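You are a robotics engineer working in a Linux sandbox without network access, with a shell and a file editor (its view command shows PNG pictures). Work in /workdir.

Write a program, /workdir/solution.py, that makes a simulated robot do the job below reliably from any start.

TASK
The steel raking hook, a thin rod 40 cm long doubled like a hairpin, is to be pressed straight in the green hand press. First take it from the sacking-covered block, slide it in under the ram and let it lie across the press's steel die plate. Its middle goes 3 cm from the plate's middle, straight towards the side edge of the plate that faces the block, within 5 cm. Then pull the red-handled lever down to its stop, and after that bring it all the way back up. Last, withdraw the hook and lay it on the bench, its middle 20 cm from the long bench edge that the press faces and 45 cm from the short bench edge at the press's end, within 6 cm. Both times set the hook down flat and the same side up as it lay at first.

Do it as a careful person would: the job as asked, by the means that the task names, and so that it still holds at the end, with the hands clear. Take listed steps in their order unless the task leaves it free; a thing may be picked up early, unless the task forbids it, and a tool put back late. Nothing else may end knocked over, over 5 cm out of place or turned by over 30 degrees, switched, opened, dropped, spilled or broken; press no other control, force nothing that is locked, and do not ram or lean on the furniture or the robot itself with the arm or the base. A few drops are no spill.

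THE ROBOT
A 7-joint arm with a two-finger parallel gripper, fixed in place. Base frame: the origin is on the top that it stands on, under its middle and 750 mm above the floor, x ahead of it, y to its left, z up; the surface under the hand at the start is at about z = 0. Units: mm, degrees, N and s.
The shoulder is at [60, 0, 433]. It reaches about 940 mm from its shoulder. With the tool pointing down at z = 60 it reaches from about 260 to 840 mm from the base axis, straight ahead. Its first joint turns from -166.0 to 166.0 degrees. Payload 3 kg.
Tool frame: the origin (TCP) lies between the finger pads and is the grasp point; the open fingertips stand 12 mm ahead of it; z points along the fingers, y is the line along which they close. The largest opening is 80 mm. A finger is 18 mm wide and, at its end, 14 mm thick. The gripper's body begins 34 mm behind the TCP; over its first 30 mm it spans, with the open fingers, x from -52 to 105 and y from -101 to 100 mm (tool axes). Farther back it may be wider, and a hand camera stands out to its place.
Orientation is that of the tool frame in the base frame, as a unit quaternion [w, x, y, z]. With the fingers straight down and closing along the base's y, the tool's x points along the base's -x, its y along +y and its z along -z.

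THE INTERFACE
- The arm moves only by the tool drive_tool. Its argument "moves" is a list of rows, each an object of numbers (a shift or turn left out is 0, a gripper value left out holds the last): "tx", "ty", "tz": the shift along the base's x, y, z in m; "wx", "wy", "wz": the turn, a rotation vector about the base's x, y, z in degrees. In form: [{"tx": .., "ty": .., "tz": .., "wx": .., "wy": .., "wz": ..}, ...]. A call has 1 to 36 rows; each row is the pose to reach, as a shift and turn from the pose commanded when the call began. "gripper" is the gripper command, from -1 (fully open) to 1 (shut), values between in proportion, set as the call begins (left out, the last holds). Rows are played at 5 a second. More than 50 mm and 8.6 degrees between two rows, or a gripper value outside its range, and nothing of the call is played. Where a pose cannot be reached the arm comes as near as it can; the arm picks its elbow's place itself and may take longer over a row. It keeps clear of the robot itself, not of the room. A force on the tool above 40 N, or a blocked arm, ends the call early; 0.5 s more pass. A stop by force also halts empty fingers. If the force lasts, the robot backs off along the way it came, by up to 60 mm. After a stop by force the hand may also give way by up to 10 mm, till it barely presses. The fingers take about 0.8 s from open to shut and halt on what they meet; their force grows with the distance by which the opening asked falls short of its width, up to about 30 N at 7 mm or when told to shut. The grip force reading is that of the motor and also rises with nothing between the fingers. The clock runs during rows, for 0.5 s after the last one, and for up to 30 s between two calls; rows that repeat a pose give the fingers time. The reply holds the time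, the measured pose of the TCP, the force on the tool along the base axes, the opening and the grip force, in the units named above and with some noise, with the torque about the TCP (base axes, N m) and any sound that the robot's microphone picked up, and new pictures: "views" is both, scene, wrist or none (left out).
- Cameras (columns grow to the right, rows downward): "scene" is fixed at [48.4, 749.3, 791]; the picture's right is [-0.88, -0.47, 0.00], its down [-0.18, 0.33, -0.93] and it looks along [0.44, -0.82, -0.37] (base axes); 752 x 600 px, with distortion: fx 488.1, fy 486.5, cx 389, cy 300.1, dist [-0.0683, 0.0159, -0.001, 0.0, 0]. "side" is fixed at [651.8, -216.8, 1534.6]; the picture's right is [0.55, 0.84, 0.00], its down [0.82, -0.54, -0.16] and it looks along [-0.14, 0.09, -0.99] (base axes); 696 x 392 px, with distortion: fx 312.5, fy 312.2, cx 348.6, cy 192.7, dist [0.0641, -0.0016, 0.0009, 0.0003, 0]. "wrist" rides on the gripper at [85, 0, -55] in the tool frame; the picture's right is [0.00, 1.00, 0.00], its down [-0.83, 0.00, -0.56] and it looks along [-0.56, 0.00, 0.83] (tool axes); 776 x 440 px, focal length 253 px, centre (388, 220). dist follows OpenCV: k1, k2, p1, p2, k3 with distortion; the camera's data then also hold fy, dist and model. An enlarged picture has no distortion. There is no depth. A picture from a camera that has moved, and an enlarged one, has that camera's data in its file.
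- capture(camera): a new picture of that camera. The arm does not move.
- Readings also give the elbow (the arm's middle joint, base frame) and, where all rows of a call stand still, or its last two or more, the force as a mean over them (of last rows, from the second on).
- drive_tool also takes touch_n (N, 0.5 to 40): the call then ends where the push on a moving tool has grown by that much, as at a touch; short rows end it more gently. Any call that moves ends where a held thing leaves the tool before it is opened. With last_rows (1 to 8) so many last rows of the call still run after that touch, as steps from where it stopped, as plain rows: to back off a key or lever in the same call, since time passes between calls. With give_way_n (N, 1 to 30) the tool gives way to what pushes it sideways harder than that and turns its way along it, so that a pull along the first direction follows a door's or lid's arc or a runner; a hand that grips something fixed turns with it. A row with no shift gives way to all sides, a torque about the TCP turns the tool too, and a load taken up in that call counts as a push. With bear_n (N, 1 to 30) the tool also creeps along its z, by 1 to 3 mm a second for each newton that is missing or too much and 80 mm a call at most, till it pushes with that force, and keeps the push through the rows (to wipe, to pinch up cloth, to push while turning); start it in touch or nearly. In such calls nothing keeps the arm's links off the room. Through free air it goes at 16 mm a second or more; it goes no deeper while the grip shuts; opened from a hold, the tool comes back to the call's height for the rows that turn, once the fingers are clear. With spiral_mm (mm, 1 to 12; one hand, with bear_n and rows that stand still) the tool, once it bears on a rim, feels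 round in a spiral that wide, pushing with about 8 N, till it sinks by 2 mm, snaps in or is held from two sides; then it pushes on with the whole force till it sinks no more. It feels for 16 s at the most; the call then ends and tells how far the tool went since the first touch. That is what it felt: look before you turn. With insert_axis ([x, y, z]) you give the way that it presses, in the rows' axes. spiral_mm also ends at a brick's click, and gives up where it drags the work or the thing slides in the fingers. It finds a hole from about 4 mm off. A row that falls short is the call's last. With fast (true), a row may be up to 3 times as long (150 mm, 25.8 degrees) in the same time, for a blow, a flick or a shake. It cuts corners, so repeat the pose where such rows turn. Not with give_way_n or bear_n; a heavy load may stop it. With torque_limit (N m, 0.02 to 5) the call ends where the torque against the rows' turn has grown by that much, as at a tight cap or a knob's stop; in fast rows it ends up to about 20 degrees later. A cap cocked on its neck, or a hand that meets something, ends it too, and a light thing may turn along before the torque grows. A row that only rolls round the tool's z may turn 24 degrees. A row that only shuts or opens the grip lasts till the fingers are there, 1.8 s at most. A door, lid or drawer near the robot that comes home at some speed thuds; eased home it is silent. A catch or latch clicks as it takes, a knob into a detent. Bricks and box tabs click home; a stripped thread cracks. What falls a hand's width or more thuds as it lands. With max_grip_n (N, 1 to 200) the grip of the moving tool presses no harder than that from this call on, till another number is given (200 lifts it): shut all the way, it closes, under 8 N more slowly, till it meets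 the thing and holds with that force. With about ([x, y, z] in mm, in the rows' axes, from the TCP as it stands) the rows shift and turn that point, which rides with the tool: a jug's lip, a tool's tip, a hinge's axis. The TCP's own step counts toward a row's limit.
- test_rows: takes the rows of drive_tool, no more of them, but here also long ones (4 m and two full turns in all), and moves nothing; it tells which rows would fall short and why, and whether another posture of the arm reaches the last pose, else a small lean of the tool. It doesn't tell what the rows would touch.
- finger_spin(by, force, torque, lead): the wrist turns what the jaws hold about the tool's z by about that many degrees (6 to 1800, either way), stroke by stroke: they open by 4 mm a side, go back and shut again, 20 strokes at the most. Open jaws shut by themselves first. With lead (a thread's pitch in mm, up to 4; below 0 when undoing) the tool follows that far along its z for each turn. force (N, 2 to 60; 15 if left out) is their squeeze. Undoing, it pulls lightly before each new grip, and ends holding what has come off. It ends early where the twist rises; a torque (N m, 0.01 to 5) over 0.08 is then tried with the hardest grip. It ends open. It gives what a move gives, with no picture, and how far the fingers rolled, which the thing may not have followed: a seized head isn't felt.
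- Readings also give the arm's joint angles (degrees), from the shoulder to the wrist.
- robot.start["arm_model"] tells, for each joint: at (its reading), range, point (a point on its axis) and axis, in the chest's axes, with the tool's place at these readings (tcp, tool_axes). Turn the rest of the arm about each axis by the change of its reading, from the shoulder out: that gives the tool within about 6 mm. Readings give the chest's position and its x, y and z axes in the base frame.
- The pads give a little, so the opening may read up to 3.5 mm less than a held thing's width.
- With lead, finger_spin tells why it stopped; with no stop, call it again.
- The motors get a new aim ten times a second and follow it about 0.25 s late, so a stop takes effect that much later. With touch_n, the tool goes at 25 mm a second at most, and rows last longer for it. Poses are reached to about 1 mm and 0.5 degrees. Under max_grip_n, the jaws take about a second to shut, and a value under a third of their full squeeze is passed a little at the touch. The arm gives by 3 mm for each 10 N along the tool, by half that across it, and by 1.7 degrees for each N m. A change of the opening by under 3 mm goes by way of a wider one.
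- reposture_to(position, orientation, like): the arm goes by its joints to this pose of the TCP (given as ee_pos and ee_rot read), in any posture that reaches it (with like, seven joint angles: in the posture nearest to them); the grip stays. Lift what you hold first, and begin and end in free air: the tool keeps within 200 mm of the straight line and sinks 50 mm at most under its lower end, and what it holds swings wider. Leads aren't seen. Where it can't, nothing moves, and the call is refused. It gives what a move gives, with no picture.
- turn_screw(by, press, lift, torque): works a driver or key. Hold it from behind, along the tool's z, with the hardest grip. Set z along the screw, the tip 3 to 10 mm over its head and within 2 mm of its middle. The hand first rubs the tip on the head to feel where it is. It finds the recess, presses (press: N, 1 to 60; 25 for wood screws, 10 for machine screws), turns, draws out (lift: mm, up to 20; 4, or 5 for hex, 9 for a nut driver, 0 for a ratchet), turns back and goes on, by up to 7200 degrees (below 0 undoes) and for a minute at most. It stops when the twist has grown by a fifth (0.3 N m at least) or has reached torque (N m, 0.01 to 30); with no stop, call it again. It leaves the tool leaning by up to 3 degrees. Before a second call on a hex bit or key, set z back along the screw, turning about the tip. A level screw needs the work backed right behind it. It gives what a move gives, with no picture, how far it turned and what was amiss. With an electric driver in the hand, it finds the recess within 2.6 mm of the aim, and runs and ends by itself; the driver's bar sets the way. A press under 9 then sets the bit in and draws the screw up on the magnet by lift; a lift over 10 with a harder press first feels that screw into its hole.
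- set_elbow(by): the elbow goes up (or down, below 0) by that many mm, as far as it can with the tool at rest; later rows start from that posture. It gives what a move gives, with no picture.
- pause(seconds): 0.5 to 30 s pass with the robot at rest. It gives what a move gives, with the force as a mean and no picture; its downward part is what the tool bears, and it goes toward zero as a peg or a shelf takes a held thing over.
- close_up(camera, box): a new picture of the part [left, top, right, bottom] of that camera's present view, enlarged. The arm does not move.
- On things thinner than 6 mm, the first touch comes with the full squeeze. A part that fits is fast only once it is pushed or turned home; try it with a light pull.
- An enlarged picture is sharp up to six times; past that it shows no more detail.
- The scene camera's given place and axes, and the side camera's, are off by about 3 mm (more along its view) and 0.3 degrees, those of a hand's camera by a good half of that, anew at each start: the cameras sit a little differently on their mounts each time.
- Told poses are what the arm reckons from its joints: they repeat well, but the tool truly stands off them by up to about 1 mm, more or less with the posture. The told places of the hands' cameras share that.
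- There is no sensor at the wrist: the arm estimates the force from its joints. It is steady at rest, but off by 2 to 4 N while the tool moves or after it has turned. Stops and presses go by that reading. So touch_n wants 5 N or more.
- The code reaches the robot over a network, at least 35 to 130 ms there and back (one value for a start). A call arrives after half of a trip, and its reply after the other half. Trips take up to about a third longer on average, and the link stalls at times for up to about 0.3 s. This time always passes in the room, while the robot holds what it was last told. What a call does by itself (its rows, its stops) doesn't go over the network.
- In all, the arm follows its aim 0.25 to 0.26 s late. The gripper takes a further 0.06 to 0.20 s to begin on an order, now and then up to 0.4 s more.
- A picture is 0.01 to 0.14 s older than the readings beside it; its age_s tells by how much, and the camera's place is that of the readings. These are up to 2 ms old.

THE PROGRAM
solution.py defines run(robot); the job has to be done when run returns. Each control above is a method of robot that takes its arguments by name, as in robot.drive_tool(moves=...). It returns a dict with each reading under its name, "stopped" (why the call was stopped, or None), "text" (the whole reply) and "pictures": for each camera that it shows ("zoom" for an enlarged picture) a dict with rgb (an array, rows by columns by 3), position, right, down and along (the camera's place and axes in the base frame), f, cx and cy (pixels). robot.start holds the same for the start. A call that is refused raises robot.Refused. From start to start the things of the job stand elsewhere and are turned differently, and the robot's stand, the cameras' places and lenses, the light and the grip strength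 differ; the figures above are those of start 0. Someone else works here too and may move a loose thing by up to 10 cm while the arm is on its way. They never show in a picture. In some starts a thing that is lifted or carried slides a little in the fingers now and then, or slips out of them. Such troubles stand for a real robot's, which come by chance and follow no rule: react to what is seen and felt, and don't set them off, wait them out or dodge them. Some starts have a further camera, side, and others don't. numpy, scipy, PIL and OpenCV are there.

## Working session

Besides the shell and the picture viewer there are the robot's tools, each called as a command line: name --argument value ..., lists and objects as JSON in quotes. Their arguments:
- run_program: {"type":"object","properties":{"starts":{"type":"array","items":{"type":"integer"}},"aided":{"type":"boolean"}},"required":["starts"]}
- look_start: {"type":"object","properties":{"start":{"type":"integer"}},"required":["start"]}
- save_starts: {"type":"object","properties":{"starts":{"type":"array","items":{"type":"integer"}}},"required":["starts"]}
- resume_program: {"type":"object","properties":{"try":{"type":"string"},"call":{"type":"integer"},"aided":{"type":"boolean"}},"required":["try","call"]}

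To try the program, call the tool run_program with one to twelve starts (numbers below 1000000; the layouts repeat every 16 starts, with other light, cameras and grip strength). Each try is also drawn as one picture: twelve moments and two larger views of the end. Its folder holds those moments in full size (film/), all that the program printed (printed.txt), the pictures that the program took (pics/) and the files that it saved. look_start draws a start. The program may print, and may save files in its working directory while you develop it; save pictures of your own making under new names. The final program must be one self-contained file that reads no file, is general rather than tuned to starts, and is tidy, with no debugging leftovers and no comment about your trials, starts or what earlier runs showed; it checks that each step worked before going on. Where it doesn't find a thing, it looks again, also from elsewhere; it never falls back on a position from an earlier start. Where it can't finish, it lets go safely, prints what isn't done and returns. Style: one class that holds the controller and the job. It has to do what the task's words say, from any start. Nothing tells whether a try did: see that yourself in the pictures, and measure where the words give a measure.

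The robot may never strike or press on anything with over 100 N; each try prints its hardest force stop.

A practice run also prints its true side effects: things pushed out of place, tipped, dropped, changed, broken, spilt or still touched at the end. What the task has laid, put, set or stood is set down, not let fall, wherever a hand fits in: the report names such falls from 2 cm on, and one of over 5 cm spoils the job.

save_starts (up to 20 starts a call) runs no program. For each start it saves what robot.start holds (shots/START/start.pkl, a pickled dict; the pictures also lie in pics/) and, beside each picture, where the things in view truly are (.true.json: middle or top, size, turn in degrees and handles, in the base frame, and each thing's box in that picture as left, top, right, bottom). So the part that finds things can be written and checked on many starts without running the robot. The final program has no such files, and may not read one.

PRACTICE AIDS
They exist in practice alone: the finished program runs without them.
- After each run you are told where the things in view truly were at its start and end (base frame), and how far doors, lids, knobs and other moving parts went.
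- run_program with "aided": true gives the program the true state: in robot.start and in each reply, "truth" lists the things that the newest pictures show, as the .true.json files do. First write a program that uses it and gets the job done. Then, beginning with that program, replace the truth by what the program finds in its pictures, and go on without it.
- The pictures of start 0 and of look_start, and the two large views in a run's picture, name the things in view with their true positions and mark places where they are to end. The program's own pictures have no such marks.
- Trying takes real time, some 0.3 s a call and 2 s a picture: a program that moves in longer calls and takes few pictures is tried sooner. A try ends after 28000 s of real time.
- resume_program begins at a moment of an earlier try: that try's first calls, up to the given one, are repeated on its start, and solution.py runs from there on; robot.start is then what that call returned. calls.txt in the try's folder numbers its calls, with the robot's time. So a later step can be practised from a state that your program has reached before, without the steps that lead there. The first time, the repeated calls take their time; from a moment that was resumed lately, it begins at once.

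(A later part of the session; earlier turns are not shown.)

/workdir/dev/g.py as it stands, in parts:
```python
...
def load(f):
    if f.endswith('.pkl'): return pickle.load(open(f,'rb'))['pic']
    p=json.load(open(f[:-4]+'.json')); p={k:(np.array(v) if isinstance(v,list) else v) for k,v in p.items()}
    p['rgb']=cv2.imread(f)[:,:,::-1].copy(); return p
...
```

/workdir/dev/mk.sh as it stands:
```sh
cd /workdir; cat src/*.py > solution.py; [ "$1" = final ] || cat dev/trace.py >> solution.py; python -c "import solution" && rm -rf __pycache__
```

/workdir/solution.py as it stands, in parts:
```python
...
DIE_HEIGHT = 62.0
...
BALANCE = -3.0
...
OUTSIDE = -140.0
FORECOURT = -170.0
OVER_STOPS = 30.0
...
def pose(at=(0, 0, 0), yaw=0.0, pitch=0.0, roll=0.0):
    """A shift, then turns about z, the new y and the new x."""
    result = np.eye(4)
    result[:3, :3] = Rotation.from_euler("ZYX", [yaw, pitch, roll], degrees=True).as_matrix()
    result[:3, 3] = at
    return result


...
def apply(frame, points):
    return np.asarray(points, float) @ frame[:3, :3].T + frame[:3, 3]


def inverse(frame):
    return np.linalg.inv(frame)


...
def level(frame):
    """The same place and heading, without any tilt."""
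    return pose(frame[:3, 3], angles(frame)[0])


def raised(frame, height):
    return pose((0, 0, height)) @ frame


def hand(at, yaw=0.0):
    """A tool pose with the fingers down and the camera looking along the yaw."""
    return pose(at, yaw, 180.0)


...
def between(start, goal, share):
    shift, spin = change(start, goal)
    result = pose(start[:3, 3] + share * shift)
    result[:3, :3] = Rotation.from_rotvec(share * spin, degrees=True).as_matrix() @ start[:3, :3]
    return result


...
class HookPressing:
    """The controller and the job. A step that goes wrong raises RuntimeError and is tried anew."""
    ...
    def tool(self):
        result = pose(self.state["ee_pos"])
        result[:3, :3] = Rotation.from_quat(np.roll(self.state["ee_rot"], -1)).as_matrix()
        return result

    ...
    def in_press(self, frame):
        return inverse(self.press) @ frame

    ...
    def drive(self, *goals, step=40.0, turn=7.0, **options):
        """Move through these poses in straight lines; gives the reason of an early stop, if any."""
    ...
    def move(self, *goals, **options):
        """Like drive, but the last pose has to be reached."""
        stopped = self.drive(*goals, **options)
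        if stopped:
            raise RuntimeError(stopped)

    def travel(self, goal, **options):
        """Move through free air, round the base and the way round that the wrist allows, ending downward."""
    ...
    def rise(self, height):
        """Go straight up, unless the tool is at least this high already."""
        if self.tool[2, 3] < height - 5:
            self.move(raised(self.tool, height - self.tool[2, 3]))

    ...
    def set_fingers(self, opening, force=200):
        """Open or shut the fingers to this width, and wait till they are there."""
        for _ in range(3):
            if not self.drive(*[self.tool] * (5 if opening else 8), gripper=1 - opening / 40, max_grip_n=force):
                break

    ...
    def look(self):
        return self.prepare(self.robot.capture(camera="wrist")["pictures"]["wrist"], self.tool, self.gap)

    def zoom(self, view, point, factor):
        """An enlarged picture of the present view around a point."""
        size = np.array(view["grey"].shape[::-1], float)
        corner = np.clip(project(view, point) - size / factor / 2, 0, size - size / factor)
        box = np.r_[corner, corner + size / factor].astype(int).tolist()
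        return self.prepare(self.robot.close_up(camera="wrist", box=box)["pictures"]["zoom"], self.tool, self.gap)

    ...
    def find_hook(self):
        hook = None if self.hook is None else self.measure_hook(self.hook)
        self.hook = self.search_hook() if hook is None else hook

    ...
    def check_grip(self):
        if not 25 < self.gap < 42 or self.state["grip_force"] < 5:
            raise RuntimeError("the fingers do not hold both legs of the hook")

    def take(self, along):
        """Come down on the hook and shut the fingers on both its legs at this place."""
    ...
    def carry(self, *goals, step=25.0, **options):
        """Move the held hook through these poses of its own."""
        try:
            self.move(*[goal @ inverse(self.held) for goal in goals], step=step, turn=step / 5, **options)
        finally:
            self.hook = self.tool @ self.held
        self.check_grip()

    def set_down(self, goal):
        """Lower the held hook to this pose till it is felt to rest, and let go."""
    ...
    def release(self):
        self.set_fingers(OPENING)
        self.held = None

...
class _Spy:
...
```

```bash
cd /workdir; cat src/25_press.py; cat dev/trace.py; cat dev/x_shuttle.py; cat dev/lib.py
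```

```text
    # ------------------------------------------------------------ seeing the press and the bench

    @staticmethod
    def colours(view):
        """How much each pixel is like the press's green and like the handle's red, 0 to 1."""
        rgb = cv2.blur(np.asarray(view["rgb"], np.float32), (3, 3))
        cast = np.median((rgb + 8) / (rgb.mean(2, keepdims=True) + 8), axis=(0, 1))
        red, green, blue = np.moveaxis(rgb / cast + 4, 2, 0)
        paint = (np.clip((green / red - 1.12) / 0.12, 0, 1)
                 * np.clip((0.27 - np.abs(blue / green - 0.97)) / 0.08, 0, 1))
        handle = np.clip((red / np.maximum(green, blue) - 1.3) / 0.3, 0, 1)
        return np.dstack([paint, handle]).astype(np.float32)

    @staticmethod
    def lever_point(radius, turn):
        """A point on the lever, in the press frame, with the lever pulled by this angle."""
        lean = np.radians(LEVER_LEAN - turn)
        return PIVOT + np.multiply.outer(radius, [0.0, np.sin(lean), np.cos(lean)])

    def press_guess(self, views, near=None):
        """The pose at which the press's colours fit all views best, and its score up to 1."""
        body = [(x, y, z) for x in (-28, 28) for y in (135, 195) for z in (10, 100, 190, 280)]
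        body += [(x, y, z) for x in (-28, 28) for y in (-35, 40) for z in (200, 280)]
        foot = [(x, y, -30) for x in (-100, 100) for y in (-45, 10, 70, 130, 180)]
        foot += [(x, -86, -30) for x in (-60, 0, 60)]
        bare = [(x, y, -55) for x in (-130, 130) for y in (-70, 0, 70, 140, 210)]
        bare += [(x, -116, -55) for x in (-80, 0, 80)] + [(x, y, 0) for x in (-68, 68) for y in (-48, 48)]
        handle = self.lever_point(np.linspace(HANDLE[0] + 10, HANDLE[1] - 10, 5), 0)
        groups = [(body, (0.4, 0)), (foot, (0.35, 0)), (bare, (-0.3, 0)), (handle, (0, 0.25))]
        points = np.concatenate([group for group, _ in groups])
        weights = np.concatenate([np.tile(w, (len(group), 1)) / len(group) for group, w in groups])
        masks = [self.colours(view) for view in views]

        def best_of(spots, yaws):
            scores = np.zeros((len(yaws), len(spots)))
            for row, yaw in zip(scores, yaws):
                cloud = spots[:, None] + apply(pose(yaw=yaw), points)
                for mask, view in zip(masks, views):
                    row += (np.nan_to_num(sample(mask, view, cloud), nan=0.3) * weights).sum((1, 2))
            i, j = np.unravel_index(scores.argmax(), scores.shape)
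            return pose(spots[j], yaws[i]), scores[i, j] / len(views)

        if near is None:
            spots = grid(np.arange(-300, 1200, 30), np.arange(-1100, 1101, 30), DIE_HEIGHT).reshape(-1, 3)
            near, _ = best_of(spots[np.linalg.norm(spots, axis=1) < 1200], np.arange(0, 360, 12))
        for step, turn in ((10, 4), (3, 1)):
            marks = np.arange(-5, 6)
            spots = near[:3, 3] + grid(marks * step, marks * step, 0).reshape(-1, 3)
            near, score = best_of(spots, angles(near)[0] + marks * turn)
        return near, score

    @staticmethod
    def edge_pieces(boxes):
        """The edges of these boxes as pieces of at most about 30 mm."""
        pieces = []
        for box in np.array(boxes, float):
            for corner in np.ndindex(2, 2, 2):
                start = box[corner, range(3)]
                for axis in np.flatnonzero(np.equal(corner, 0)):
                    edge = np.eye(3)[axis] * (box[1] - box[0])
                    line = np.linspace(start, start + edge, int(edge[axis] / 30 + 0.75) + 1)
                    pieces += list(zip(line[:-1], line[1:]))
        return np.array(pieces)

    @staticmethod
    def hidden_by_press(points, eye):
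        """Which points of the press frame the press itself hides from an eye."""
        boxes = np.array([FOOT, DIE] + STOPS + FRAME, float) + [[0.5], [-0.5]]
        times = (boxes - points[:, None, None]) / (eye - points + 1e-9)[:, None, None]
        enter, leave = times.min(2).max(2), times.max(2).min(2)
        return ((enter < leave) & (leave > 0) & (enter < 1)).any(1)

    def edge_responses(self, view, press, pieces, offsets):
        """The pieces in sight, and how much the picture shows an edge beside each."""
        middles = pieces.mean(1)
        profile, across = self.profiles(view["colour"], view, apply(press, pieces), offsets)
        seen = ~np.isnan(profile[:, np.abs(offsets) < 3]).any((1, 2))
        seen &= ~self.hidden_by_press(middles, apply(inverse(press), view["position"]))
        slope = np.nan_to_num(cv2.GaussianBlur(np.gradient(profile, axis=1), (3, 1), 0))
        response = np.abs(slope.mean(2)) + 3 * slope.std(2)
        return middles[seen], across[seen], response[seen]

    def vote_press(self, views, start):
        """The pose within 40 mm and 8 degrees at which most edges of foot and die plate show."""
        offsets = np.arange(-70, 70.1, 0.5)
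        steps = np.arange(-40, 40.1, 2.0)
        changes = np.array([(x, y, turn) for x in steps for y in steps for turn in range(-8, 9)])
        votes = np.zeros(len(changes))
        pieces = self.edge_pieces([FOOT, DIE])
        for view in views:
            for middle, across, response in zip(*self.edge_responses(view, start, pieces, offsets)):
                local = across @ start[:3, :3]
                shifts = changes @ [local[0], local[1], np.radians(np.cross(middle, local)[2])]
                votes += np.interp(shifts, offsets, np.convolve(np.tanh(response / 0.08), np.hanning(9), "same"))
        x, y, turn = changes[votes.argmax()]
        return start @ pose((x, y, 0), turn)

    def fit_die(self, views, start, freedom=(10, 10, 3, 3, 0.01, 0.01)):
        """Refine the press's pose on the die plate's edges; also gives the share of them that fits."""
        offsets = np.arange(-12, 12.1, 0.5)
        pieces = self.edge_pieces([DIE] + STOPS)
        press = start
        for spread in (3, 2, 1.5, 1.2):
            marks, fitting = [], []
            for view in views:
                middles, across, response = self.edge_responses(view, press, pieces, offsets)
                shift, height = self.peaks(offsets, response, spread)
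                goal = (apply(press, middles) * across).sum(1) + shift
                marks.append((middles, across, goal, np.clip(height / 0.08, 0, 1)))
                fitting += list((np.abs(shift) < 1.5) & (height > 0.025))
            press = self.settle(start, press, marks, freedom, 0.35 * spread)
        return press, sum(fitting) / max(len(fitting), 20)

    def bench_edge(self, views, outward, span):
        """The bench's edge in a direction from the press, as (normal, distance) in the press frame.

        The bench top ends where its grain stops lying at the same place in two views;
        the edge is the clearest straight line near there. None if the views do not show it.
        """
        distances = np.arange(260.0, 900, 2.0)
        along = np.arange(*span, 2.0)
        outside = pose((0, 0, -DIE_HEIGHT), outward)
        plans = [sample(view["grey"], view, apply(self.press @ outside, grid(distances, along, 0))) for view in views]
        a, b = (np.tanh(50 * np.nan_to_num(cv2.GaussianBlur(plan, (9, 9), 1.8) - cv2.GaussianBlur(plan, (17, 17), 5)))
                for plan in plans)
        alike = (a * b).mean(0) / np.sqrt((a * a).mean(0) * (b * b).mean(0) + 1e-4)
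        end = np.cumsum(alike - 0.45).argmax()
        if not 20 < end < len(distances) - 20 or np.isnan(np.array(plans)[:, :, end + 20]).mean() > 0.3:
            return None
        offsets = np.arange(-46.0, 36, 2.0)
        best, edge = 0.03, None
        for turn in np.arange(-12, 12.1, 0.5):
            frame = outside @ pose((distances[end], along.mean(), 0), turn)
            plan = apply(self.press @ frame, grid(offsets, along - along.mean(), 0))
            steps = []
            for view in views:
                strip = sample(view["colour"], view, plan)
                step = np.median(cv2.blur(np.nan_to_num(strip[:, 6:] - strip[:, :-6]), (1, 9)), 0)
                steps.append(np.linalg.norm(step, axis=1) + 3 * step.std(1))
            step = np.convolve(np.mean(steps, 0), np.ones(5) / 5, "same")
            if step.max() > best:
                best, edge = step.max(), (frame[:2, 0], frame[:2, 0] @ frame[:2, 3] + offsets[step.argmax() + 3])
        return edge


# ---- dev trace
import pickle as _pk, functools as _ft
np.set_printoptions(suppress=True, precision=1, linewidth=200)
_T = {"n": 0, "truth": None, "log": None, "calls": 0}
def _six(f): return np.r_[f[:3, 3], angles(f)]
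def _log(*a):
    if _T["log"] is None: _T["log"] = open("trace.txt", "w")
    print(*a, file=_T["log"], flush=True)
class _Spy:
    def __init__(s, r): s._r = r
    def __getattr__(s, n):
        f = getattr(s._r, n)
        if n in ("start", "Refused"): return f
        def g(**k):
            r = f(**k); _T["calls"] += 1
            if r.get("truth") is not None and r.get("pictures"):
                _T["truth"] = next((t for t in r["truth"] if t["name"] == "raking hook"), None)
            if n in ("drive_tool", "reposture_to"):
                _log("   #%d" % _T["calls"], n[:5], r["t"], r["ee_pos"], "gap", r["finger_gap"], r["grip_force"], "F", r["force"], "el", round(r["elbow"][2]), np.round(r["joint angles"]).astype(int), (r["stopped"] or "")[:60], [l for l in r["text"].split("\n") if "sound" in l.lower() or "heard" in l.lower()] or "")
            return r
        return g
def _wrap(name):
    f = getattr(HookPressing, name)
    @_ft.wraps(f)
    def g(self, *a, **k):
        if name not in ("look", "zoom", "fit_die", "spot_hook", "merge_hook", "press_guess", "bench_edge", "see_lever"): _log(name)
        r = f(self, *a, **k)
        t = _T["truth"]; tt = None if t is None else (t["centre"], t["yaw"], t.get("tilt"))
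        if name in ("look", "zoom"):
            _T["n"] += 1
            _pk.dump(dict(pic={k: v for k, v in r.items() if k not in ("grey", "colour")}, truth=[t] if t else None, ee=(self.state["ee_pos"], self.state["ee_rot"]), gap=self.gap), open("v%02d.pkl" % _T["n"], "wb"))
            _log("   v%02d" % _T["n"], name)
        elif name in ("fit_die", "spot_hook", "merge_hook", "press_guess"):
            _log("  ", name, None if r[0] is None else _six(r[0]), round(r[1], 2), tt if "hook" in name else "")
        elif name == "watch_held":
            _log("   held", _six(hand((0, 0, 0)) @ self.held), "at", _six(self.hook), tt)
        elif name in ("bench_edge", "see_lever", "swing_lever"): _log("  ", name, r)
        elif name == "find_bench_goal": _log("   goal", _six(self.bench_goal))
        return r
    setattr(HookPressing, name, g)
for _n in "look zoom fit_die spot_hook merge_hook press_guess watch_held bench_edge see_lever swing_lever find_bench_goal find_hook take fetch rest_on_die slide_in slide_out pull_clear lay_on_bench let_go work_lever".split():
    if hasattr(HookPressing, _n): _wrap(_n)
def run(robot):
    HookPressing(_Spy(robot)).run()

def run(robot):
    j = HookPressing(_Spy(robot))
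    j.press = pose((799, -247, 62), -45); j.bench_goal = j.press @ pose((-100, -280, -59)); j.block_height = 188
    out = open("exp.txt", "w")
    def show(tag):
        r = robot.capture(camera="wrist")
        t = next((t for t in r.get("truth") or [] if t["name"] == "raking hook"), None)
        rel = None if t is None else apply(inverse(level(j.tool @ inverse(hand((0, 0, 0))))), t["centre"]).round(1)
        print(tag, j.state["t"], round(j.tool[2, 3]), j.gap, j.state["grip_force"], rel, t and (t["tilt"], t["foot_top_z"][1] - t["foot_top_z"][0]), file=out, flush=True)
    def shuttle(tag, n):
        for i in range(n):
            try:
                j.carry(j.press @ pose((-160, -190, 60)) if i % 2 else j.press @ pose((-100, -340, 0)))
            finally:
                show(tag)
    def tip():
        j.find_hook(); j.fetch(); shuttle("tip", 15); j.lay_on_bench()
    def deep():
        j.find_hook()
        if j.place_on_die() is None:
            j.fetch(); j.rest_on_die(); j.find_hook()
        j.fetch(); shuttle("deep", 25); j.lay_on_bench()
    for step in (tip, deep, tip, deep):
        print(step.__name__, j.attempt(step, 2), file=out, flush=True)
import sys,glob,pickle,time,numpy as np,cv2
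def build():
    return ''.join(open(f).read() for f in sorted(glob.glob('/workdir/src/*.py')))
src=build()
if 'class HookPressing' not in src:
    src=open('/workdir/src/00_head.py').read()+'class HookPressing:\n'+''.join(open(f).read() for f in sorted(glob.glob('/workdir/src/[1-8]*.py')))
exec(compile(src,'sol','exec'))
J=HookPressing.__new__(HookPressing)
def tool_of(pos,q):
    T=np.eye(4); T[:3,:3]=Rotation.from_quat([q[1],q[2],q[3],q[0]]).as_matrix(); T[:3,3]=pos; return T
def ld(f,gap=None):
    d=pickle.load(open(f,'rb')); v=J.prepare(d['pic'],tool_of(*d['ee']),gap or d.get('gap',80)); v['truth']={t['name']:t for t in d['truth'] or []}; v['tool']=tool_of(*d['ee']); return v
def true_hook(v):
    t=v['truth']['raking hook']; return pose(t['centre'],t['yaw'])@pose((0,-4,0),-1.4)
def diff(A,B):
    d=inverse(A)@B; return np.r_[d[:3,3],angles(d)].round(1)
def draw(v,pieces,im=None,col=(0,255,0)):
    if im is None: im=v['rgb'][:,:,::-1].copy()
    for a,b in project(v,pieces):
        if min(a.min(),b.min())>-5000: cv2.line(im,tuple((a*16).astype(int)),tuple((b*16).astype(int)),col,1,cv2.LINE_AA,4)
    return im
np.set_printoptions(suppress=True,linewidth=160,precision=2)
```

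```bash
cd /workdir; ls runs/016_start30 runs/016_start30/film; cat runs/016_start30/printed.txt; sed -n 1,70p runs/016_start30/trace.txt | cut -c1-260
```

```text
runs/016_start30:
calls.txt
film
film.png
pics
printed.txt
solution.py
trace.txt
v01.pkl
v02.pkl
v03.pkl
v04.pkl
v05.pkl
v06.pkl
v07.pkl
v08.pkl
v09.pkl
v10.pkl
v11.pkl
v12.pkl
v13.pkl
v14.pkl
v15.pkl
v16.pkl
v17.pkl
v18.pkl
v19.pkl
v20.pkl
v21.pkl
v22.pkl
v23.pkl
v24.pkl
v25.pkl
v26.pkl
v27.pkl
v28.pkl
v29.pkl
v30.pkl
v31.pkl
v32.pkl
v33.pkl
v34.pkl
v35.pkl
v36.pkl
v37.pkl
v38.pkl

runs/016_start30/film:
00_0s.png
01_18s.png
02_39s.png
03_60s.png
04_81s.png
05_100s.png
06_112s.png
07_134s.png
08_175s.png
09_225s.png
10_267s.png
11_297s.png
load_press: stopped in row 23: the held thing left the tool; the commanded pose is now the measured one
hook lies across the die plate, 3 mm from its place
lever pulled by 82 degrees and brought back up
hook lies on the bench, 6 mm from its place
done
   press_guess [ 797. -240.   62.  -43.    0.    0.] 0.65 
   #1 drive 5.3 [593.7, -178.6, 739.4] gap 80.1 0.1 F [0.4, -0.7, 2.5] el 721 [  0  14 -25  54   7 113  -5]  
   v01 look
   press_guess [ 783. -240.   62.  -48.    0.    0.] 0.64 
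   #3 drive 9.9 [461.1, -166.4, 452.6] gap 80.1 0.0 F [1.5, -1.5, 2.0] el 754 [  3 -23 -23 137 -10  64   9]  
   v02 look
   #5 drive 12.1 [543.5, -217.1, 292.2] gap 80.1 0.1 F [0.3, -0.3, 2.2] el 733 [  4  10 -28 130   6  42 -19]  
   v03 look
   v04 zoom
   #8 drive 14.8 [629.1, -75.5, 291.9] gap 80.1 0.0 F [2.1, -1.9, 3.7] el 716 [ 16  16 -24 121   9  44  32]  
   v05 look
   v06 zoom
   fit_die [ 801.1 -245.    59.   -44.7   -0.     0. ] 0.46 
   fit_die [ 801.2 -245.4   58.2  -44.9   -0.     0. ] 0.78 
find_bench_goal
   #11 drive 18.0 [483.0, -253.0, 461.8] gap 80.1 0.1 F [2.8, -1.0, 4.3] el 756 [  9 -14 -37 126  -9  65  41]  
   v07 look
   #13 drive 20.1 [519.2, -472.2, 392.0] gap 80.1 0.0 F [2.3, -1.8, 5.6] el 687 [-10  27 -42  95  19  65   2]  
   v08 look
   bench_edge (array([-0., -1.]), np.float64(513.116044517415))
   bench_edge (array([ 1., -0.]), np.float64(408.5234295169787))
   goal [ 549.1 -435.7    3.   -44.9    0.     0. ]
find_hook
   #15 drive 21.8 [518.3, -471.5, 539.8] gap 80.1 0.1 F [1.7, -1.5, 3.1] el 699 [-13  23 -43  78  16  85   5]  
   #16 drive 25.8 [394.8, 135.7, 560.7] gap 80.1 0.1 F [-0.2, 0.5, -1.2] el 737 [ 29 -36  -6 133  -3  82   6]  
   v09 look
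   spot_hook [498.1 189.6 185.  -43.5  -0.   -0.1] 1.0 ([503.0, 190.0, 188.0], -42.0, 0)
   #18 drive 30.4 [466.8, 323.9, 384.2] gap 80.1 0.1 F [2.2, -1.0, 4.3] el 751 [ 22  -2  16 128   0  54  96]  
   v10 look
   spot_hook [ 2.   1.6 -0.2 -0.4  0.1 -0.1] 1.0 ([503.0, 190.0, 188.0], -42.0, 0)
   #20 drive 33.3 [365.7, 214.4, 384.7] gap 80.1 0.1 F [1.7, -0.7, 1.8] el 750 [ 25 -28  10 154   6  54  60]  
   v11 look
   spot_hook [-0.7 -0.4  1.1  0.4  0.1  0.2] 1.0 ([503.0, 190.0, 188.0], -42.0, 0)
   merge_hook [500.4 189.8 184.9 -43.6  -0.4   0.5] 1.0 ([503.0, 190.0, 188.0], -42.0, 0)
fetch
take
   #22 drive 36.8 [498.2, 191.7, 264.0] gap 60.1 0.0 F [1.7, -1.0, 4.3] el 742 [ 16   4   7 142  -1  33  68]  
   #23 repos 38.7 [497.5, 191.9, 263.9] gap 60.1 0.1 F [1.3, -1.6, 2.4] el 742 [-16   5  39 142  -6  33  72]  
   #24 drive 40.1 [498.7, 191.7, 314.4] gap 60.1 0.1 F [1.8, -1.6, 1.9] el 752 [-16  -3  40 140   2  41  65]  
   #25 drive 42.7 [498.4, 191.3, 263.2] gap 60.1 0.1 F [1.0, -0.4, 1.6] el 742 [-16   5  39 142  -6  33  72]  
   v12 look
   #27 drive 45.6 [497.5, 192.0, 210.9] gap 60.1 0.0 F [-0.5, 1.0, 1.6] el 721 [-15  15  36 141 -20  28  82]  
   #28 drive 47.8 [498.1, 192.4, 197.6] gap 60.1 0.1 F [-0.5, -0.4, 0.0] el 715 [-13  17  34 141 -23  26  84] stopped in row 8: the force on the tool changed by as much a 
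   #29 drive 48.9 [497.5, 192.0, 197.5] gap 60.1 0.1 F [0.3, 0.0, -0.5] el 715 [-13  17  34 141 -23  26  84] stopped in row 3: the force on the tool changed by as much a 
   #30 drive 49.7 [497.5, 192.0, 197.5] gap 60.1 0.5 F [-0.1, -0.1, -0.8] el 715 [-13  17  34 141 -23  26  84]  
   #31 drive 52.4 [497.4, 192.0, 197.5] gap 31.7 31.9 F [0.1, 0.5, -1.5] el 715 [-13  17  34 141 -23  26  84]  
   #32 drive 53.6 [496.9, 191.5, 227.8] gap 31.7 32.1 F [0.9, 1.1, -3.9] el 729 [-16  12  38 142 -16  30  78]  
watch_held
   v13 look
   held [ 3.   2.  -9.   0.1  0.4  0. ] at [500.5 190.8 218.8 -43.4   0.    0. ] ([503.0, 191.0, 218.0], -42.0, 0)
   #34 drive 54.5 [497.8, 192.5, 228.2] gap 31.7 31.5 F [0.2, -0.1, -4.1] el 729 [-16  12  38 142 -16  30  78]  
   #35 drive 59.6 [548.7, -237.5, 131.9] gap 0.0 24.9 F [2.0, 0.0, -0.6] el 659 [-40  32  13 126 -17  24  31] stopped in row 23: the held thing left the tool; the command ['heard: thud']
let_go
   #36 drive 61.8 [548.8, -237.3, 132.2] gap 60.1 0.1 F [1.7, -0.1, -1.1] el 660 [-40  32  13 126 -17  24  31]  
   #37 drive 63.2 [548.0, -236.7, 264.9] gap 60.1 0.1 F [0.8, 0.0, -1.7] el 721 [-44  14  18 129  -7  38  24]  
find_hook
   #38 drive 64.2 [548.8, -236.9, 322.4] gap 60.1 0.1 F [1.2, -0.2, -2.0] el 736 [-45   8  19 127  -3  46  22]  
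   #39 drive 65.9 [524.0, -103.1, 323.0] gap 60.1 0.0 F [1.3, -2.0, -1.1] el 753 [-37  -4  24 140   2  43  45]  
   v14 look
   spot_hook [-100.    61.4  -68.1   -2.3   -0.5    0.2] 0.92 ([580.0, -202.0, 3.0], -49.0, 180)
   #41 drive 69.1 [391.6, -90.3, 255.6] gap 60.1 0.1 F [0.0, 0.4, -1.9] el 758 [-34 -16  21 166  11  30  11]  
   v15 look
   spot_hook [ 92.8  -5.7 -53.5   0.    0.3  -0.3] 1.0 ([580.0, -202.0, 3.0], -49.0, 180)
   merge_hook [ 584.6 -196.3    0.6  -47.5    0.     0.4] 1.0 ([580.0, -202.0, 3.0], -49.0, 180)
fetch
take
   #43 drive 72.8 [572.4, -183.7, 268.8] gap 60.1 0.0 F [0.3, 0.4, -1.7] el 722 [-38  14  18 128  -6  39  32]  
   #44 drive 75.0 [582.8, -193.8, 129.6] gap 60.1 0.0 F [0.1, 0.6, -0.3] el 652 [-34  33  12 124 -16  24  38]  
   #45 drive 77.6 [582.8, -194.3, 80.2] gap 60.1 0.2 F [0.8, -0.2, 0.6] el 621 [-32  40  10 121 -17  20  39]  
   v16 look
```

View /workdir/start0/pics/000_scene.png

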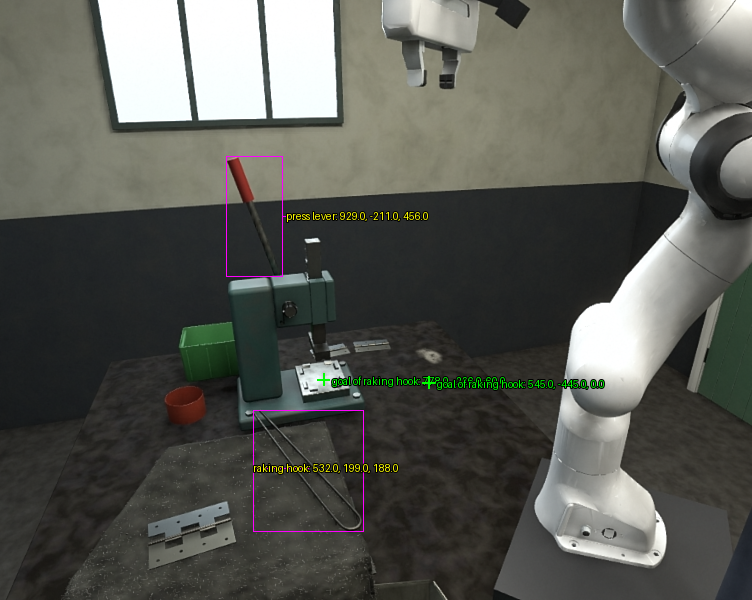

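```bash
cd /workdir; cat > dev/x_deep.py <<'E'

def run(robot):
    j = HookPressing(_Spy(robot))
    j.press = pose((799, -247, 62), -45); j.bench_goal = j.press @ pose((-100, -280, -59)); j.block_height = 188
    out = open("exp.txt", "w")
    def show(tag):
        r = robot.capture(camera="wrist")
        t = next((t for t in r.get("truth") or [] if t["name"] == "raking hook"), None)
        rel = None if t is None else apply(inverse(level(j.tool @ inverse(hand((0, 0, 0))))), t["centre"]).round(1)
        print(tag, j.state["t"], j.tool[:3, 3], j.gap, j.state["grip_force"], rel, t and (t["centre"], t["yaw"], t["tilt"], t["foot_top_z"]), file=out, flush=True)
    def go():
        j.find_hook()
        # close-ups of both ends for the shape
        for s in (-175, 185):
            j.travel(j.hook @ hand((s - 20, 0, 75)))
            v = j.look(); j.zoom(v, apply(j.hook, (s, 0, 0)), 4)
        j.take(BALANCE); show("tip")
        h = j.in_press(j.hook)
        goal = j.press @ pose((-415, max(h[1, 3], 110), h[2, 3]))
        j.carry(raised(j.hook, 4), raised(goal, 4), step=12); show("slid")
        j.carry(raised(goal, 0.5), step=3); j.release(); show("down")
        j.move(raised(j.tool, 15))
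        grip = hand((45, 0, -2))
        j.move(raised(goal @ grip, 25)); print(j.drive(goal @ grip, step=3, touch_n=8), file=out); show("at")
        j.set_fingers(0); j.check_grip(); j.held = inverse(j.tool) @ goal; j.hook = goal; show("deep")
        j.carry(raised(j.hook, 30), step=12); show("lifted")
        over = j.press @ pose((-310, FORECOURT, j.hook[2, 3] - DIE_HEIGHT))
        for g in (between(j.hook, over, 0.5), over, j.press @ pose((OUTSIDE, FORECOURT, OVER_STOPS)), j.press @ pose((OUTSIDE, 0, OVER_STOPS)), j.press @ pose((OUTSIDE, FORECOURT, OVER_STOPS)), raised(j.bench_goal, 35)):
            j.carry(g); show("carried")
        j.set_down(j.bench_goal)
    try:
        go()
    except RuntimeError as e:
        print("error", e, file=out)
    show("end")
    j.release(); j.rise(350); show("up")
E
sh dev/mk.sh; cat dev/x_deep.py >> solution.py
```

```text
(no output)
```

run_program --starts '[25,30,17]' --aided true

```text
start 25: the program ran to its end; ended at 64 s after 48 calls; force stops 1, the hardest at 40 N; side effects: rake doesn't lie flat; picture: runs/021_start25/film.png
truly, at the start (base frame, mm): raking hook middle [580.0, 245.0, 188.0], turned -42.0 degrees; press die top [799.0, -247.0, 62.0], turned -45.0 degrees; press lever middle [929.0, -211.0, 456.0], turned to -0.0 degrees (shut 0.0, open 85.0); bench's press end top [516.0, -474.0, 0.0], turned -45.0 degrees
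truly, at the end (base frame, mm): raking hook middle [669.0, -170.0, 52.0], turned -39.0 degrees; press die top [799.0, -247.0, 62.0], turned -45.0 degrees; press lever middle [929.0, -211.0, 456.0], turned to -0.0 degrees (shut 0.0, open 85.0); bench's press end top [516.0, -474.0, 0.0], turned -45.0 degrees; press ram middle [799.0, -247.0, 281.0], slid to -0.0 (shut 0.0, open 86.0)
truly, parts that move: press lever turns from 0 (shut) to 85 (open) degrees: -0 at the start, -0 to -0 on the way, -0 at the end; press ram slides from 0 (shut) to 86 (open) mm: -0 at the start, -0 to -0 on the way, -0 at the end

start 30: the program ran to its end; ended at 59 s after 46 calls; force stops 1, the hardest at 47 N; side effects: rake doesn't lie flat; picture: runs/021_start30/film.png
truly, at the start (base frame, mm): raking hook middle [503.0, 190.0, 188.0], turned -42.0 degrees; press die top [799.0, -247.0, 62.0], turned -45.0 degrees; press lever middle [929.0, -211.0, 456.0], turned to -0.0 degrees (shut 0.0, open 85.0); bench's press end top [516.0, -474.0, 0.0], turned -45.0 degrees
truly, at the end (base frame, mm): raking hook middle [672.0, -163.0, 52.0], turned -48.0 degrees; press die top [799.0, -247.0, 62.0], turned -45.0 degrees; press lever middle [929.0, -211.0, 456.0], turned to -0.0 degrees (shut 0.0, open 85.0); bench's press end top [516.0, -474.0, 0.0], turned -45.0 degrees; press ram middle [799.0, -247.0, 281.0], slid to -0.0 (shut 0.0, open 86.0)
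truly, parts that move: press lever turns from 0 (shut) to 85 (open) degrees: -0 at the start, -0 to -0 on the way, -0 at the end; press ram slides from 0 (shut) to 86 (open) mm: -0 at the start, -0 to -0 on the way, -0 at the end; hinge's free leaf turns from 178 (shut) to 0 (open) degrees: -0 at the start, -0 to -0 on the way, -0 at the end

start 17: the program ran to its end; ended at 58 s after 46 calls; force stops 1, the hardest at 40 N; side effects: rake doesn't lie flat; picture: runs/021_start17/film.png
truly, at the start (base frame, mm): raking hook middle [585.0, 250.0, 188.0], turned -43.0 degrees; press die top [799.0, -247.0, 62.0], turned -45.0 degrees; press lever middle [929.0, -211.0, 456.0], turned to -0.0 degrees (shut 0.0, open 85.0); bench's press end top [516.0, -474.0, 0.0], turned -45.0 degrees
truly, at the end (base frame, mm): raking hook middle [668.0, -171.0, 52.0], turned -41.0 degrees; press die top [799.0, -247.0, 62.0], turned -45.0 degrees; press lever middle [929.0, -211.0, 456.0], turned to -0.0 degrees (shut 0.0, open 85.0); bench's press end top [516.0, -474.0, 0.0], turned -45.0 degrees; press ram middle [799.0, -247.0, 281.0], slid to -0.0 (shut 0.0, open 86.0)
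truly, parts that move: press lever turns from 0 (shut) to 85 (open) degrees: -0 at the start, -0 to -0 on the way, -0 at the end; press ram slides from 0 (shut) to 86 (open) mm: -0 at the start, -0 to -0 on the way, -0 at the end; hinge's free leaf turns from 178 (shut) to 0 (open) degrees: -0 at the start, -0 to -0 on the way, -0 at the end; hinge's free leaf turns from 178 (shut) to 0 (open) degrees: -0 at the start, -0 to -0 on the way, -0 at the end
```

```bash
cd /workdir; for s in 25 30 17; do echo == $s; cat runs/021_start$s/exp.txt; tail -22 runs/021_start$s/trace.txt | cut -c1-220; done
```

```text
== 25
tip 36.4 [572.6 245.7 198.2] 31.9 23.8 [  5.8   4.6 -10.2] ([580.0, 245.0, 188.0], -42.0, 0, [184.0, 191.0])
slid 38.9 [636.6 181.  202.7] 31.9 24.0 [  5.9   4.5 -10.7] ([644.0, 180.0, 192.0], -43.0, 1, [186.0, 197.0])
down 42.0 [636.  182.6 198.8] 59.9 0.1 [  5.4   4.5 -10.8] ([643.0, 182.0, 188.0], -43.0, 0, [184.0, 191.0])
None
at 46.2 [670.8 148.7 187.9] 59.9 0.1 [-43.2   4.1   0.1] ([643.0, 182.0, 188.0], -43.0, 0, [184.0, 191.0])
deep 48.9 [670.7 148.6 187.9] 29.1 24.3 [-43.2   3.8   0.1] ([643.0, 182.0, 188.0], -43.0, 0, [184.0, 191.0])
lifted 50.2 [670.3 148.7 217.7] 29.1 24.2 [-42.9   4.   -4.7] ([643.0, 182.0, 213.0], -43.0, 8, [184.0, 242.0])
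carried 52.5 [581.5 -15.7 217.8] 29.1 24.0 [-40.5   4.2 -13.8] ([556.0, 16.0, 204.0], -43.0, 24, [121.0, 288.0])
carried 54.8 [ 491.2 -179.2  218.2] 29.1 24.1 [-41.3   4.  -14.2] ([465.0, -147.0, 204.0], -43.0, 23, [122.0, 286.0])
carried 57.3 [ 612.1 -299.2   90.5] 29.1 23.8 [-41.2   4.2 -13.5] ([586.0, -267.0, 77.0], -43.0, 23, [-2.0, 157.0])
error stopped in row 7: the force on the tool passed its limit at 40 N (the readings are from after the stop); the commanded pose is now the measured one
end 59.4 [ 706.8 -204.7   89.9] 29.1 23.9 [-41.4   4.6 -12.9] ([681.0, -172.0, 77.0], -43.0, 22, [-1.0, 155.0])
up 63.5 [ 706.7 -204.7  350.2] 60.0 0.1 [ -51.2   -2.5 -298.2] ([669.0, -170.0, 52.0], -39.0, 17, [-4.0, 108.0])
   #16 drive 23.8 [572.2, 244.9, 317.5] gap 60.0 0.0 F [1.0, 3.1, -1.4] el 724 [-13  14  40 122 -12  46  78]  
   #17 drive 26.4 [572.3, 245.1, 267.1] gap 60.0 0.0 F [-1.7, -2.0, -0.5] el 708 [-10  20  36 124 -18  41  82]  
   v08 look
   #19 drive 29.2 [572.3, 245.1, 216.4] gap 60.0 0.0 F [-2.3, 2.0, 0.9] el 687 [ -6  26  31 123 -23  35  86]  
   #20 drive 31.9 [572.5, 245.7, 198.2] gap 59.9 0.0 F [2.7, -2.4, 0.1] el 677 [ -6  29  31 123 -26  34  88] stopped in row 11: the force on the tool changed by as much  
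   #21 drive 33.0 [572.6, 245.6, 198.1] gap 60.0 0.1 F [-1.0, 1.2, 0.8] el 677 [ -6  29  31 123 -26  34  88] stopped in row 2: the force on the tool changed by as much a 
   #22 drive 33.8 [572.6, 245.7, 198.2] gap 60.0 0.0 F [-1.2, 1.3, 0.4] el 677 [ -6  29  31 123 -26  34  88]  
   #23 drive 36.4 [572.6, 245.7, 198.2] gap 31.9 23.8 F [-0.8, 1.1, -0.4] el 677 [ -6  29  31 123 -26  34  88]  
   #24 drive 38.9 [636.6, 181.0, 202.7] gap 31.9 24.0 F [-1.5, 1.0, -1.6] el 661 [-11  32  29 114 -24  39  78]  
   #25 drive 40.0 [635.9, 182.6, 198.8] gap 31.9 23.7 F [-0.5, -0.1, -3.1] el 659 [-11  33  29 115 -24  38  79]  
   #26 drive 42.0 [636.0, 182.6, 198.8] gap 59.9 0.1 F [0.4, 1.2, -1.6] el 658 [-11  33  29 114 -24  39  79]  
   #27 drive 42.8 [635.7, 182.3, 213.6] gap 59.9 0.1 F [-1.8, -0.4, 0.2] el 666 [-11  31  30 114 -23  40  78]  
   #28 drive 43.8 [671.0, 147.7, 211.5] gap 59.9 0.0 F [1.0, -1.5, -0.6] el 652 [-13  34  28 109 -23  42  73]  
   #29 drive 46.2 [670.8, 148.7, 187.9] gap 59.9 0.1 F [-1.2, 0.7, 0.4] el 640 [-12  37  27 109 -26  40  75]  
   #30 drive 48.9 [670.7, 148.6, 187.9] gap 29.1 24.3 F [-1.8, 0.3, -0.1] el 640 [-12  37  27 109 -26  40  76]  
   #31 drive 50.2 [670.3, 148.7, 217.7] gap 29.1 24.2 F [-2.5, 3.6, -0.7] el 655 [-13  34  29 109 -24  43  74]  
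   #32 drive 52.5 [581.5, -15.7, 217.8] gap 29.1 24.0 F [0.7, 2.1, -2.1] el 709 [-33  19  30 133 -18  32  56]  
   #33 drive 54.8 [491.2, -179.2, 218.2] gap 29.1 24.1 F [-1.8, 1.7, -2.2] el 730 [-50  10  26 144 -10  27  30]  
   #34 drive 57.3 [612.1, -299.2, 90.5] gap 29.1 23.8 F [-0.8, 3.5, -0.3] el 589 [-44  47  15 105 -23  31  31]  
   #35 drive 59.4 [706.8, -204.7, 89.9] gap 29.1 23.9 F [-2.9, -0.1, -1.8] el 555 [-33  54  17  92 -22  36  41] stopped in row 7: the force on the tool passed its limit at  
   #36 drive 61.5 [706.6, -204.9, 89.7] gap 60.0 0.0 F [-2.3, 1.9, -1.3] el 555 [-33  54  16  92 -22  37  41]  
   #37 drive 63.5 [706.7, -204.7, 350.2] gap 60.0 0.1 F [-0.6, 2.4, -2.4] el 674 [-38  29  24  93 -13  60  35]  
== 30
tip 32.0 [498.2 191.6 198.1] 31.7 31.9 [  3.9   4.3 -10.1] ([504.0, 192.0, 188.0], -42.0, 0, [184.0, 191.0])
slid 34.7 [582.  126.2 202.3] 31.7 32.1 [  3.7   4.8 -10.3] ([588.0, 127.0, 192.0], -43.0, 1, [188.0, 195.0])
down 37.9 [580.6 126.1 198.3] 59.6 0.1 [  4.6   4.5 -10.3] ([587.0, 126.0, 188.0], -43.0, 0, [184.0, 191.0])
None
at 42.2 [614.8  93.1 186.9] 59.6 0.0 [-42.9   3.6   1.1] ([587.0, 126.0, 188.0], -43.0, 0, [184.0, 191.0])
deep 44.9 [614.6  93.1 186.8] 28.8 31.9 [-43.5   4.4   1.2] ([587.0, 127.0, 188.0], -43.0, 0, [184.0, 191.0])
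lifted 46.2 [614.3  92.3 216.1] 28.8 32.2 [-43.1   4.5   0.9] ([587.0, 126.0, 217.0], -43.0, 0, [213.0, 221.0])
carried 48.2 [553.6 -43.4 216.9] 28.6 31.6 [-44.6   4.   -1.9] ([525.0, -9.0, 215.0], -43.0, 4, [197.0, 233.0])
carried 50.1 [ 490.1 -178.8  215.9] 28.6 32.3 [-44.5   4.8  -7.9] ([462.0, -144.0, 208.0], -43.0, 14, [157.0, 260.0])
carried 52.6 [ 611.2 -299.4   89.2] 28.6 32.4 [-44.3   4.4  -7.2] ([583.0, -265.0, 82.0], -43.0, 14, [31.0, 133.0])
error stopped in row 7: the force on the tool passed its limit at 47 N (the readings are from after the stop); the commanded pose is now the measured one
end 54.9 [ 708.6 -203.4   88.6] 28.6 31.8 [-44.1   5.9  -9.6] ([683.0, -167.0, 79.0], -46.0, 16, [21.0, 138.0])
up 58.8 [ 708.9 -203.   350. ] 59.6 0.0 [ -54.4    0.2 -298. ] ([672.0, -163.0, 52.0], -48.0, 18, [-5.0, 108.0])
   #14 drive 19.9 [498.3, 192.0, 313.1] gap 60.1 0.0 F [2.4, -1.8, 1.1] el 752 [  7  -2  17 140   1  41  66]  
   #15 drive 22.5 [497.1, 191.9, 263.7] gap 60.1 0.1 F [-0.3, -0.5, 2.5] el 742 [  7   4  16 142  -3  33  69]  
   v08 look
   #17 drive 25.3 [498.3, 191.3, 211.0] gap 60.1 0.0 F [-1.1, 0.2, 0.5] el 725 [  8  12  15 142  -7  26  72]  
   #18 drive 27.4 [498.3, 191.7, 198.1] gap 60.1 0.0 F [0.6, 1.2, 1.5] el 720 [  8  14  14 142  -8  24  73] stopped in row 7: the force on the tool changed by as much a 
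   #19 drive 28.6 [498.3, 191.7, 198.1] gap 60.1 0.1 F [-1.1, 0.2, -0.1] el 720 [  8  14  14 142  -8  24  73] stopped in row 3: the force on the tool changed by as much a 
   #20 drive 29.4 [498.3, 191.7, 198.1] gap 60.1 0.3 F [-1.3, 0.4, -0.8] el 720 [  8  14  14 142  -8  24  73]  
   #21 drive 32.0 [498.2, 191.6, 198.1] gap 31.7 31.9 F [-0.3, 0.7, -1.0] el 720 [  8  14  14 142  -8  24  73]  
   #22 drive 34.7 [582.0, 126.2, 202.3] gap 31.7 32.1 F [-2.3, -0.1, -3.6] el 701 [  2  20  10 130  -7  30  64]  
   #23 drive 35.8 [580.6, 126.0, 198.2] gap 31.7 31.5 F [-0.9, 0.4, -2.4] el 699 [  3  21  10 130  -8  30  64]  
   #24 drive 37.9 [580.6, 126.1, 198.3] gap 59.6 0.1 F [-1.3, 0.1, -2.2] el 699 [  3  21  10 130  -8  30  64]  
   #25 drive 38.8 [581.2, 126.6, 214.0] gap 59.6 0.1 F [-0.2, 0.0, -3.3] el 706 [  2  19  11 130  -7  32  63]  
   #26 drive 39.8 [615.1, 92.2, 212.1] gap 59.6 0.0 F [-2.1, 1.1, -1.6] el 694 [  0  22  10 124  -6  34  59]  
   #27 drive 42.2 [614.8, 93.1, 186.9] gap 59.6 0.0 F [2.0, -1.5, 1.7] el 683 [  0  26   9 124  -7  31  60]  
   #28 drive 44.9 [614.6, 93.1, 186.8] gap 28.8 31.9 F [1.2, -2.0, 0.7] el 683 [  0  26   9 124  -7  31  60]  
   #29 drive 46.2 [614.3, 92.3, 216.1] gap 28.8 32.2 F [1.5, -1.4, -1.5] el 696 [  0  22   9 125  -6  34  59]  
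   #30 drive 48.2 [553.6, -43.4, 216.9] gap 28.6 31.6 F [2.0, -0.4, -0.4] el 722 [-11  13   6 138  -3  28  42]  
   #31 drive 50.1 [490.1, -178.8, 215.9] gap 28.6 32.3 F [1.3, 0.1, -1.0] el 731 [-22  10   0 144  -1  26  23]  
   #32 drive 52.6 [611.2, -299.4, 89.2] gap 28.6 32.4 F [1.5, -1.3, -0.3] el 595 [-29  46   1 106  -1  28  17]  
   #33 drive 54.9 [708.6, -203.4, 88.6] gap 28.6 31.8 F [-0.6, -4.7, -1.1] el 564 [-19  52   2  94   1  31  28] stopped in row 7: the force on the tool passed its limit at  
   #34 drive 56.8 [709.0, -203.5, 88.6] gap 59.6 0.0 F [-1.0, -2.3, -1.4] el 563 [-18  52   1  94   1  31  29]  
   #35 drive 58.8 [708.9, -203.0, 350.0] gap 59.6 0.0 F [1.9, -0.3, -0.4] el 682 [-18  26   0  96   1  56  29]  
== 17
tip 31.8 [579.2 248.2 197.5] 31.9 21.1 [ 3.5  4.7 -9.5] ([585.0, 249.0, 188.0], -43.0, 0, [184.0, 191.0])
slid 34.2 [640.7 185.7 201.7] 31.9 20.9 [  2.8   4.7 -10.7] ([646.0, 187.0, 191.0], -43.0, 1, [185.0, 198.0])
down 37.2 [641.5 186.5 198. ] 59.9 0.2 [  2.9   4.9 -10. ] ([647.0, 188.0, 188.0], -43.0, 0, [184.0, 191.0])
None
at 41.3 [675.3 152.7 186.4] 59.9 0.0 [-45.    4.8   1.6] ([647.0, 188.0, 188.0], -43.0, 0, [184.0, 191.0])
deep 43.9 [675.2 152.6 186.6] 29.1 20.6 [-45.    5.1   1.4] ([647.0, 188.0, 188.0], -43.0, 0, [184.0, 191.0])
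lifted 45.1 [674.8 152.6 216.3] 28.8 20.5 [-44.7   3.8  -3.3] ([646.0, 187.0, 213.0], -43.0, 7, [184.0, 242.0])
carried 47.3 [583.3 -12.8 215.8] 29.1 21.1 [-42.5   3.8 -11.8] ([556.0, 20.0, 204.0], -43.0, 21, [129.0, 279.0])
carried 49.5 [ 491.5 -180.5  216.8] 29.1 20.7 [-42.4   5.  -11.8] ([465.0, -147.0, 205.0], -43.0, 21, [131.0, 280.0])
carried 51.9 [ 611.8 -299.6   89.3] 29.1 20.9 [-42.7   4.9 -12.3] ([585.0, -266.0, 77.0], -43.0, 22, [1.0, 153.0])
error stopped in row 7: the force on the tool passed its limit at 40 N (the readings are from after the stop); the commanded pose is now the measured one
end 53.9 [ 705.5 -204.9   90.2] 29.1 21.5 [-42.    4.5 -12.2] ([679.0, -172.0, 78.0], -43.0, 21, [3.0, 154.0])
up 57.9 [ 705.6 -204.6  350.8] 59.9 0.0 [ -50.3   -2.9 -298.8] ([668.0, -171.0, 52.0], -41.0, 17, [-5.0, 109.0])
   #14 drive 19.5 [578.8, 248.0, 316.0] gap 59.9 0.2 F [0.6, 1.3, 2.2] el 724 [ 10  13  16 121  -5  46  74]  
   #15 drive 22.0 [578.9, 247.4, 266.6] gap 59.9 0.1 F [0.2, -1.8, 1.1] el 710 [ 11  18  15 122  -8  40  75]  
   v08 look
   #17 drive 24.7 [579.2, 247.4, 214.7] gap 59.9 0.1 F [-1.2, 0.9, 0.8] el 690 [ 12  24  13 122 -10  34  78]  
   #18 drive 27.4 [579.1, 248.1, 197.4] gap 59.9 0.1 F [1.2, -0.8, 0.1] el 682 [ 13  26  12 122 -11  32  78] stopped in row 10: the force on the tool changed by as much  
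   #19 drive 28.5 [579.2, 248.2, 197.4] gap 59.9 0.1 F [-0.1, 0.6, 1.0] el 682 [ 13  26  12 122 -11  32  78] stopped in row 3: the force on the tool changed by as much a 
   #20 drive 29.2 [579.2, 248.2, 197.4] gap 59.9 0.2 F [-0.1, 0.7, 0.7] el 682 [ 13  26  12 122 -11  32  78]  
   #21 drive 31.8 [579.2, 248.2, 197.5] gap 31.9 21.1 F [1.0, -0.6, -0.1] el 682 [ 13  26  12 122 -11  32  78]  
   #22 drive 34.2 [640.7, 185.7, 201.7] gap 31.9 20.9 F [0.1, -0.6, -2.4] el 667 [  7  30  11 114  -9  37  68]  
   #23 drive 35.2 [641.5, 186.4, 198.1] gap 31.9 20.6 F [0.4, -0.8, -1.8] el 664 [  7  30  11 114  -9  37  69]  
   #24 drive 37.2 [641.5, 186.5, 198.0] gap 59.9 0.2 F [0.3, -0.7, -0.7] el 664 [  7  30  11 114  -9  37  69]  
   #25 drive 38.0 [641.1, 186.4, 213.1] gap 59.9 0.1 F [-0.1, 0.1, -0.4] el 671 [  7  29  11 114  -9  39  68]  
   #26 drive 38.9 [675.3, 151.8, 211.7] gap 59.9 0.0 F [-1.3, -1.0, 0.1] el 658 [  4  32  10 108  -8  40  64]  
   #27 drive 41.3 [675.3, 152.7, 186.4] gap 59.9 0.0 F [1.8, -0.3, -0.1] el 646 [  5  35   9 108  -9  38  65]  
   #28 drive 43.9 [675.2, 152.6, 186.6] gap 29.1 20.6 F [1.7, -0.1, 0.7] el 646 [  5  35   9 108  -9  38  65]  
   #29 drive 45.1 [674.8, 152.6, 216.3] gap 28.8 20.5 F [-0.4, -1.0, -1.7] el 661 [  5  31  10 108  -8  41  64]  
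   #30 drive 47.3 [583.3, -12.8, 215.8] gap 29.1 21.1 F [-0.4, 1.2, -1.1] el 712 [ -9  17   7 133  -4  31  47]  
   #31 drive 49.5 [491.5, -180.5, 216.8] gap 29.1 20.7 F [0.4, 1.6, -1.1] el 731 [-23  10   0 144   0  27  22]  
   #32 drive 51.9 [611.8, -299.6, 89.3] gap 29.1 20.9 F [1.4, 1.2, -2.2] el 595 [-30  46   1 106  -1  28  17]  
   #33 drive 53.9 [705.5, -204.9, 90.2] gap 29.1 21.5 F [-1.1, -1.2, 0.9] el 563 [-18  52   1  93  -1  35  28] stopped in row 7: the force on the tool passed its limit at  
   #34 drive 55.9 [705.6, -205.0, 90.5] gap 59.9 0.0 F [1.2, -0.3, -0.1] el 563 [-18  52   1  93  -1  35  28]  
   #35 drive 57.9 [705.6, -204.6, 350.8] gap 59.9 0.0 F [1.2, 1.5, -0.8] el 679 [-18  27   0  94   0  60  28]  
```

```bash
cd /workdir; grep -n " v[0-9]" runs/021_start25/trace.txt; cat > dev/e10.py <<'E'
import pickle,cv2,numpy as np
rows=[]
for s in (25,30,17):
    ims=[]
    for n in (5,7):
        d=pickle.load(open(f'runs/021_start{s}/v{n:02d}.pkl','rb')); ims.append(d['pic']['rgb'][:,:,::-1]); print(ims[-1].shape,d['pic']['f'])
    h=min(i.shape[0] for i in ims)
    rows.append(np.hstack([i[:h] for i in ims]))
w=min(r.shape[1] for r in rows)
cv2.imwrite('pics/ends.png',np.vstack([r[:,:w] for r in rows]))
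E
python dev/e10.py
```

```text
4:   v01 look
7:   v02 look
10:   v03 look
14:   v04 look
15:   v05 zoom
17:   v06 look
18:   v07 zoom
24:   v08 look
(440, 776, 3) 1012.1
(440, 776, 3) 1012.1
(440, 776, 3) 1012.1
(440, 776, 3) 1012.1
(440, 776, 3) 1012.1
(440, 776, 3) 1012.1
```

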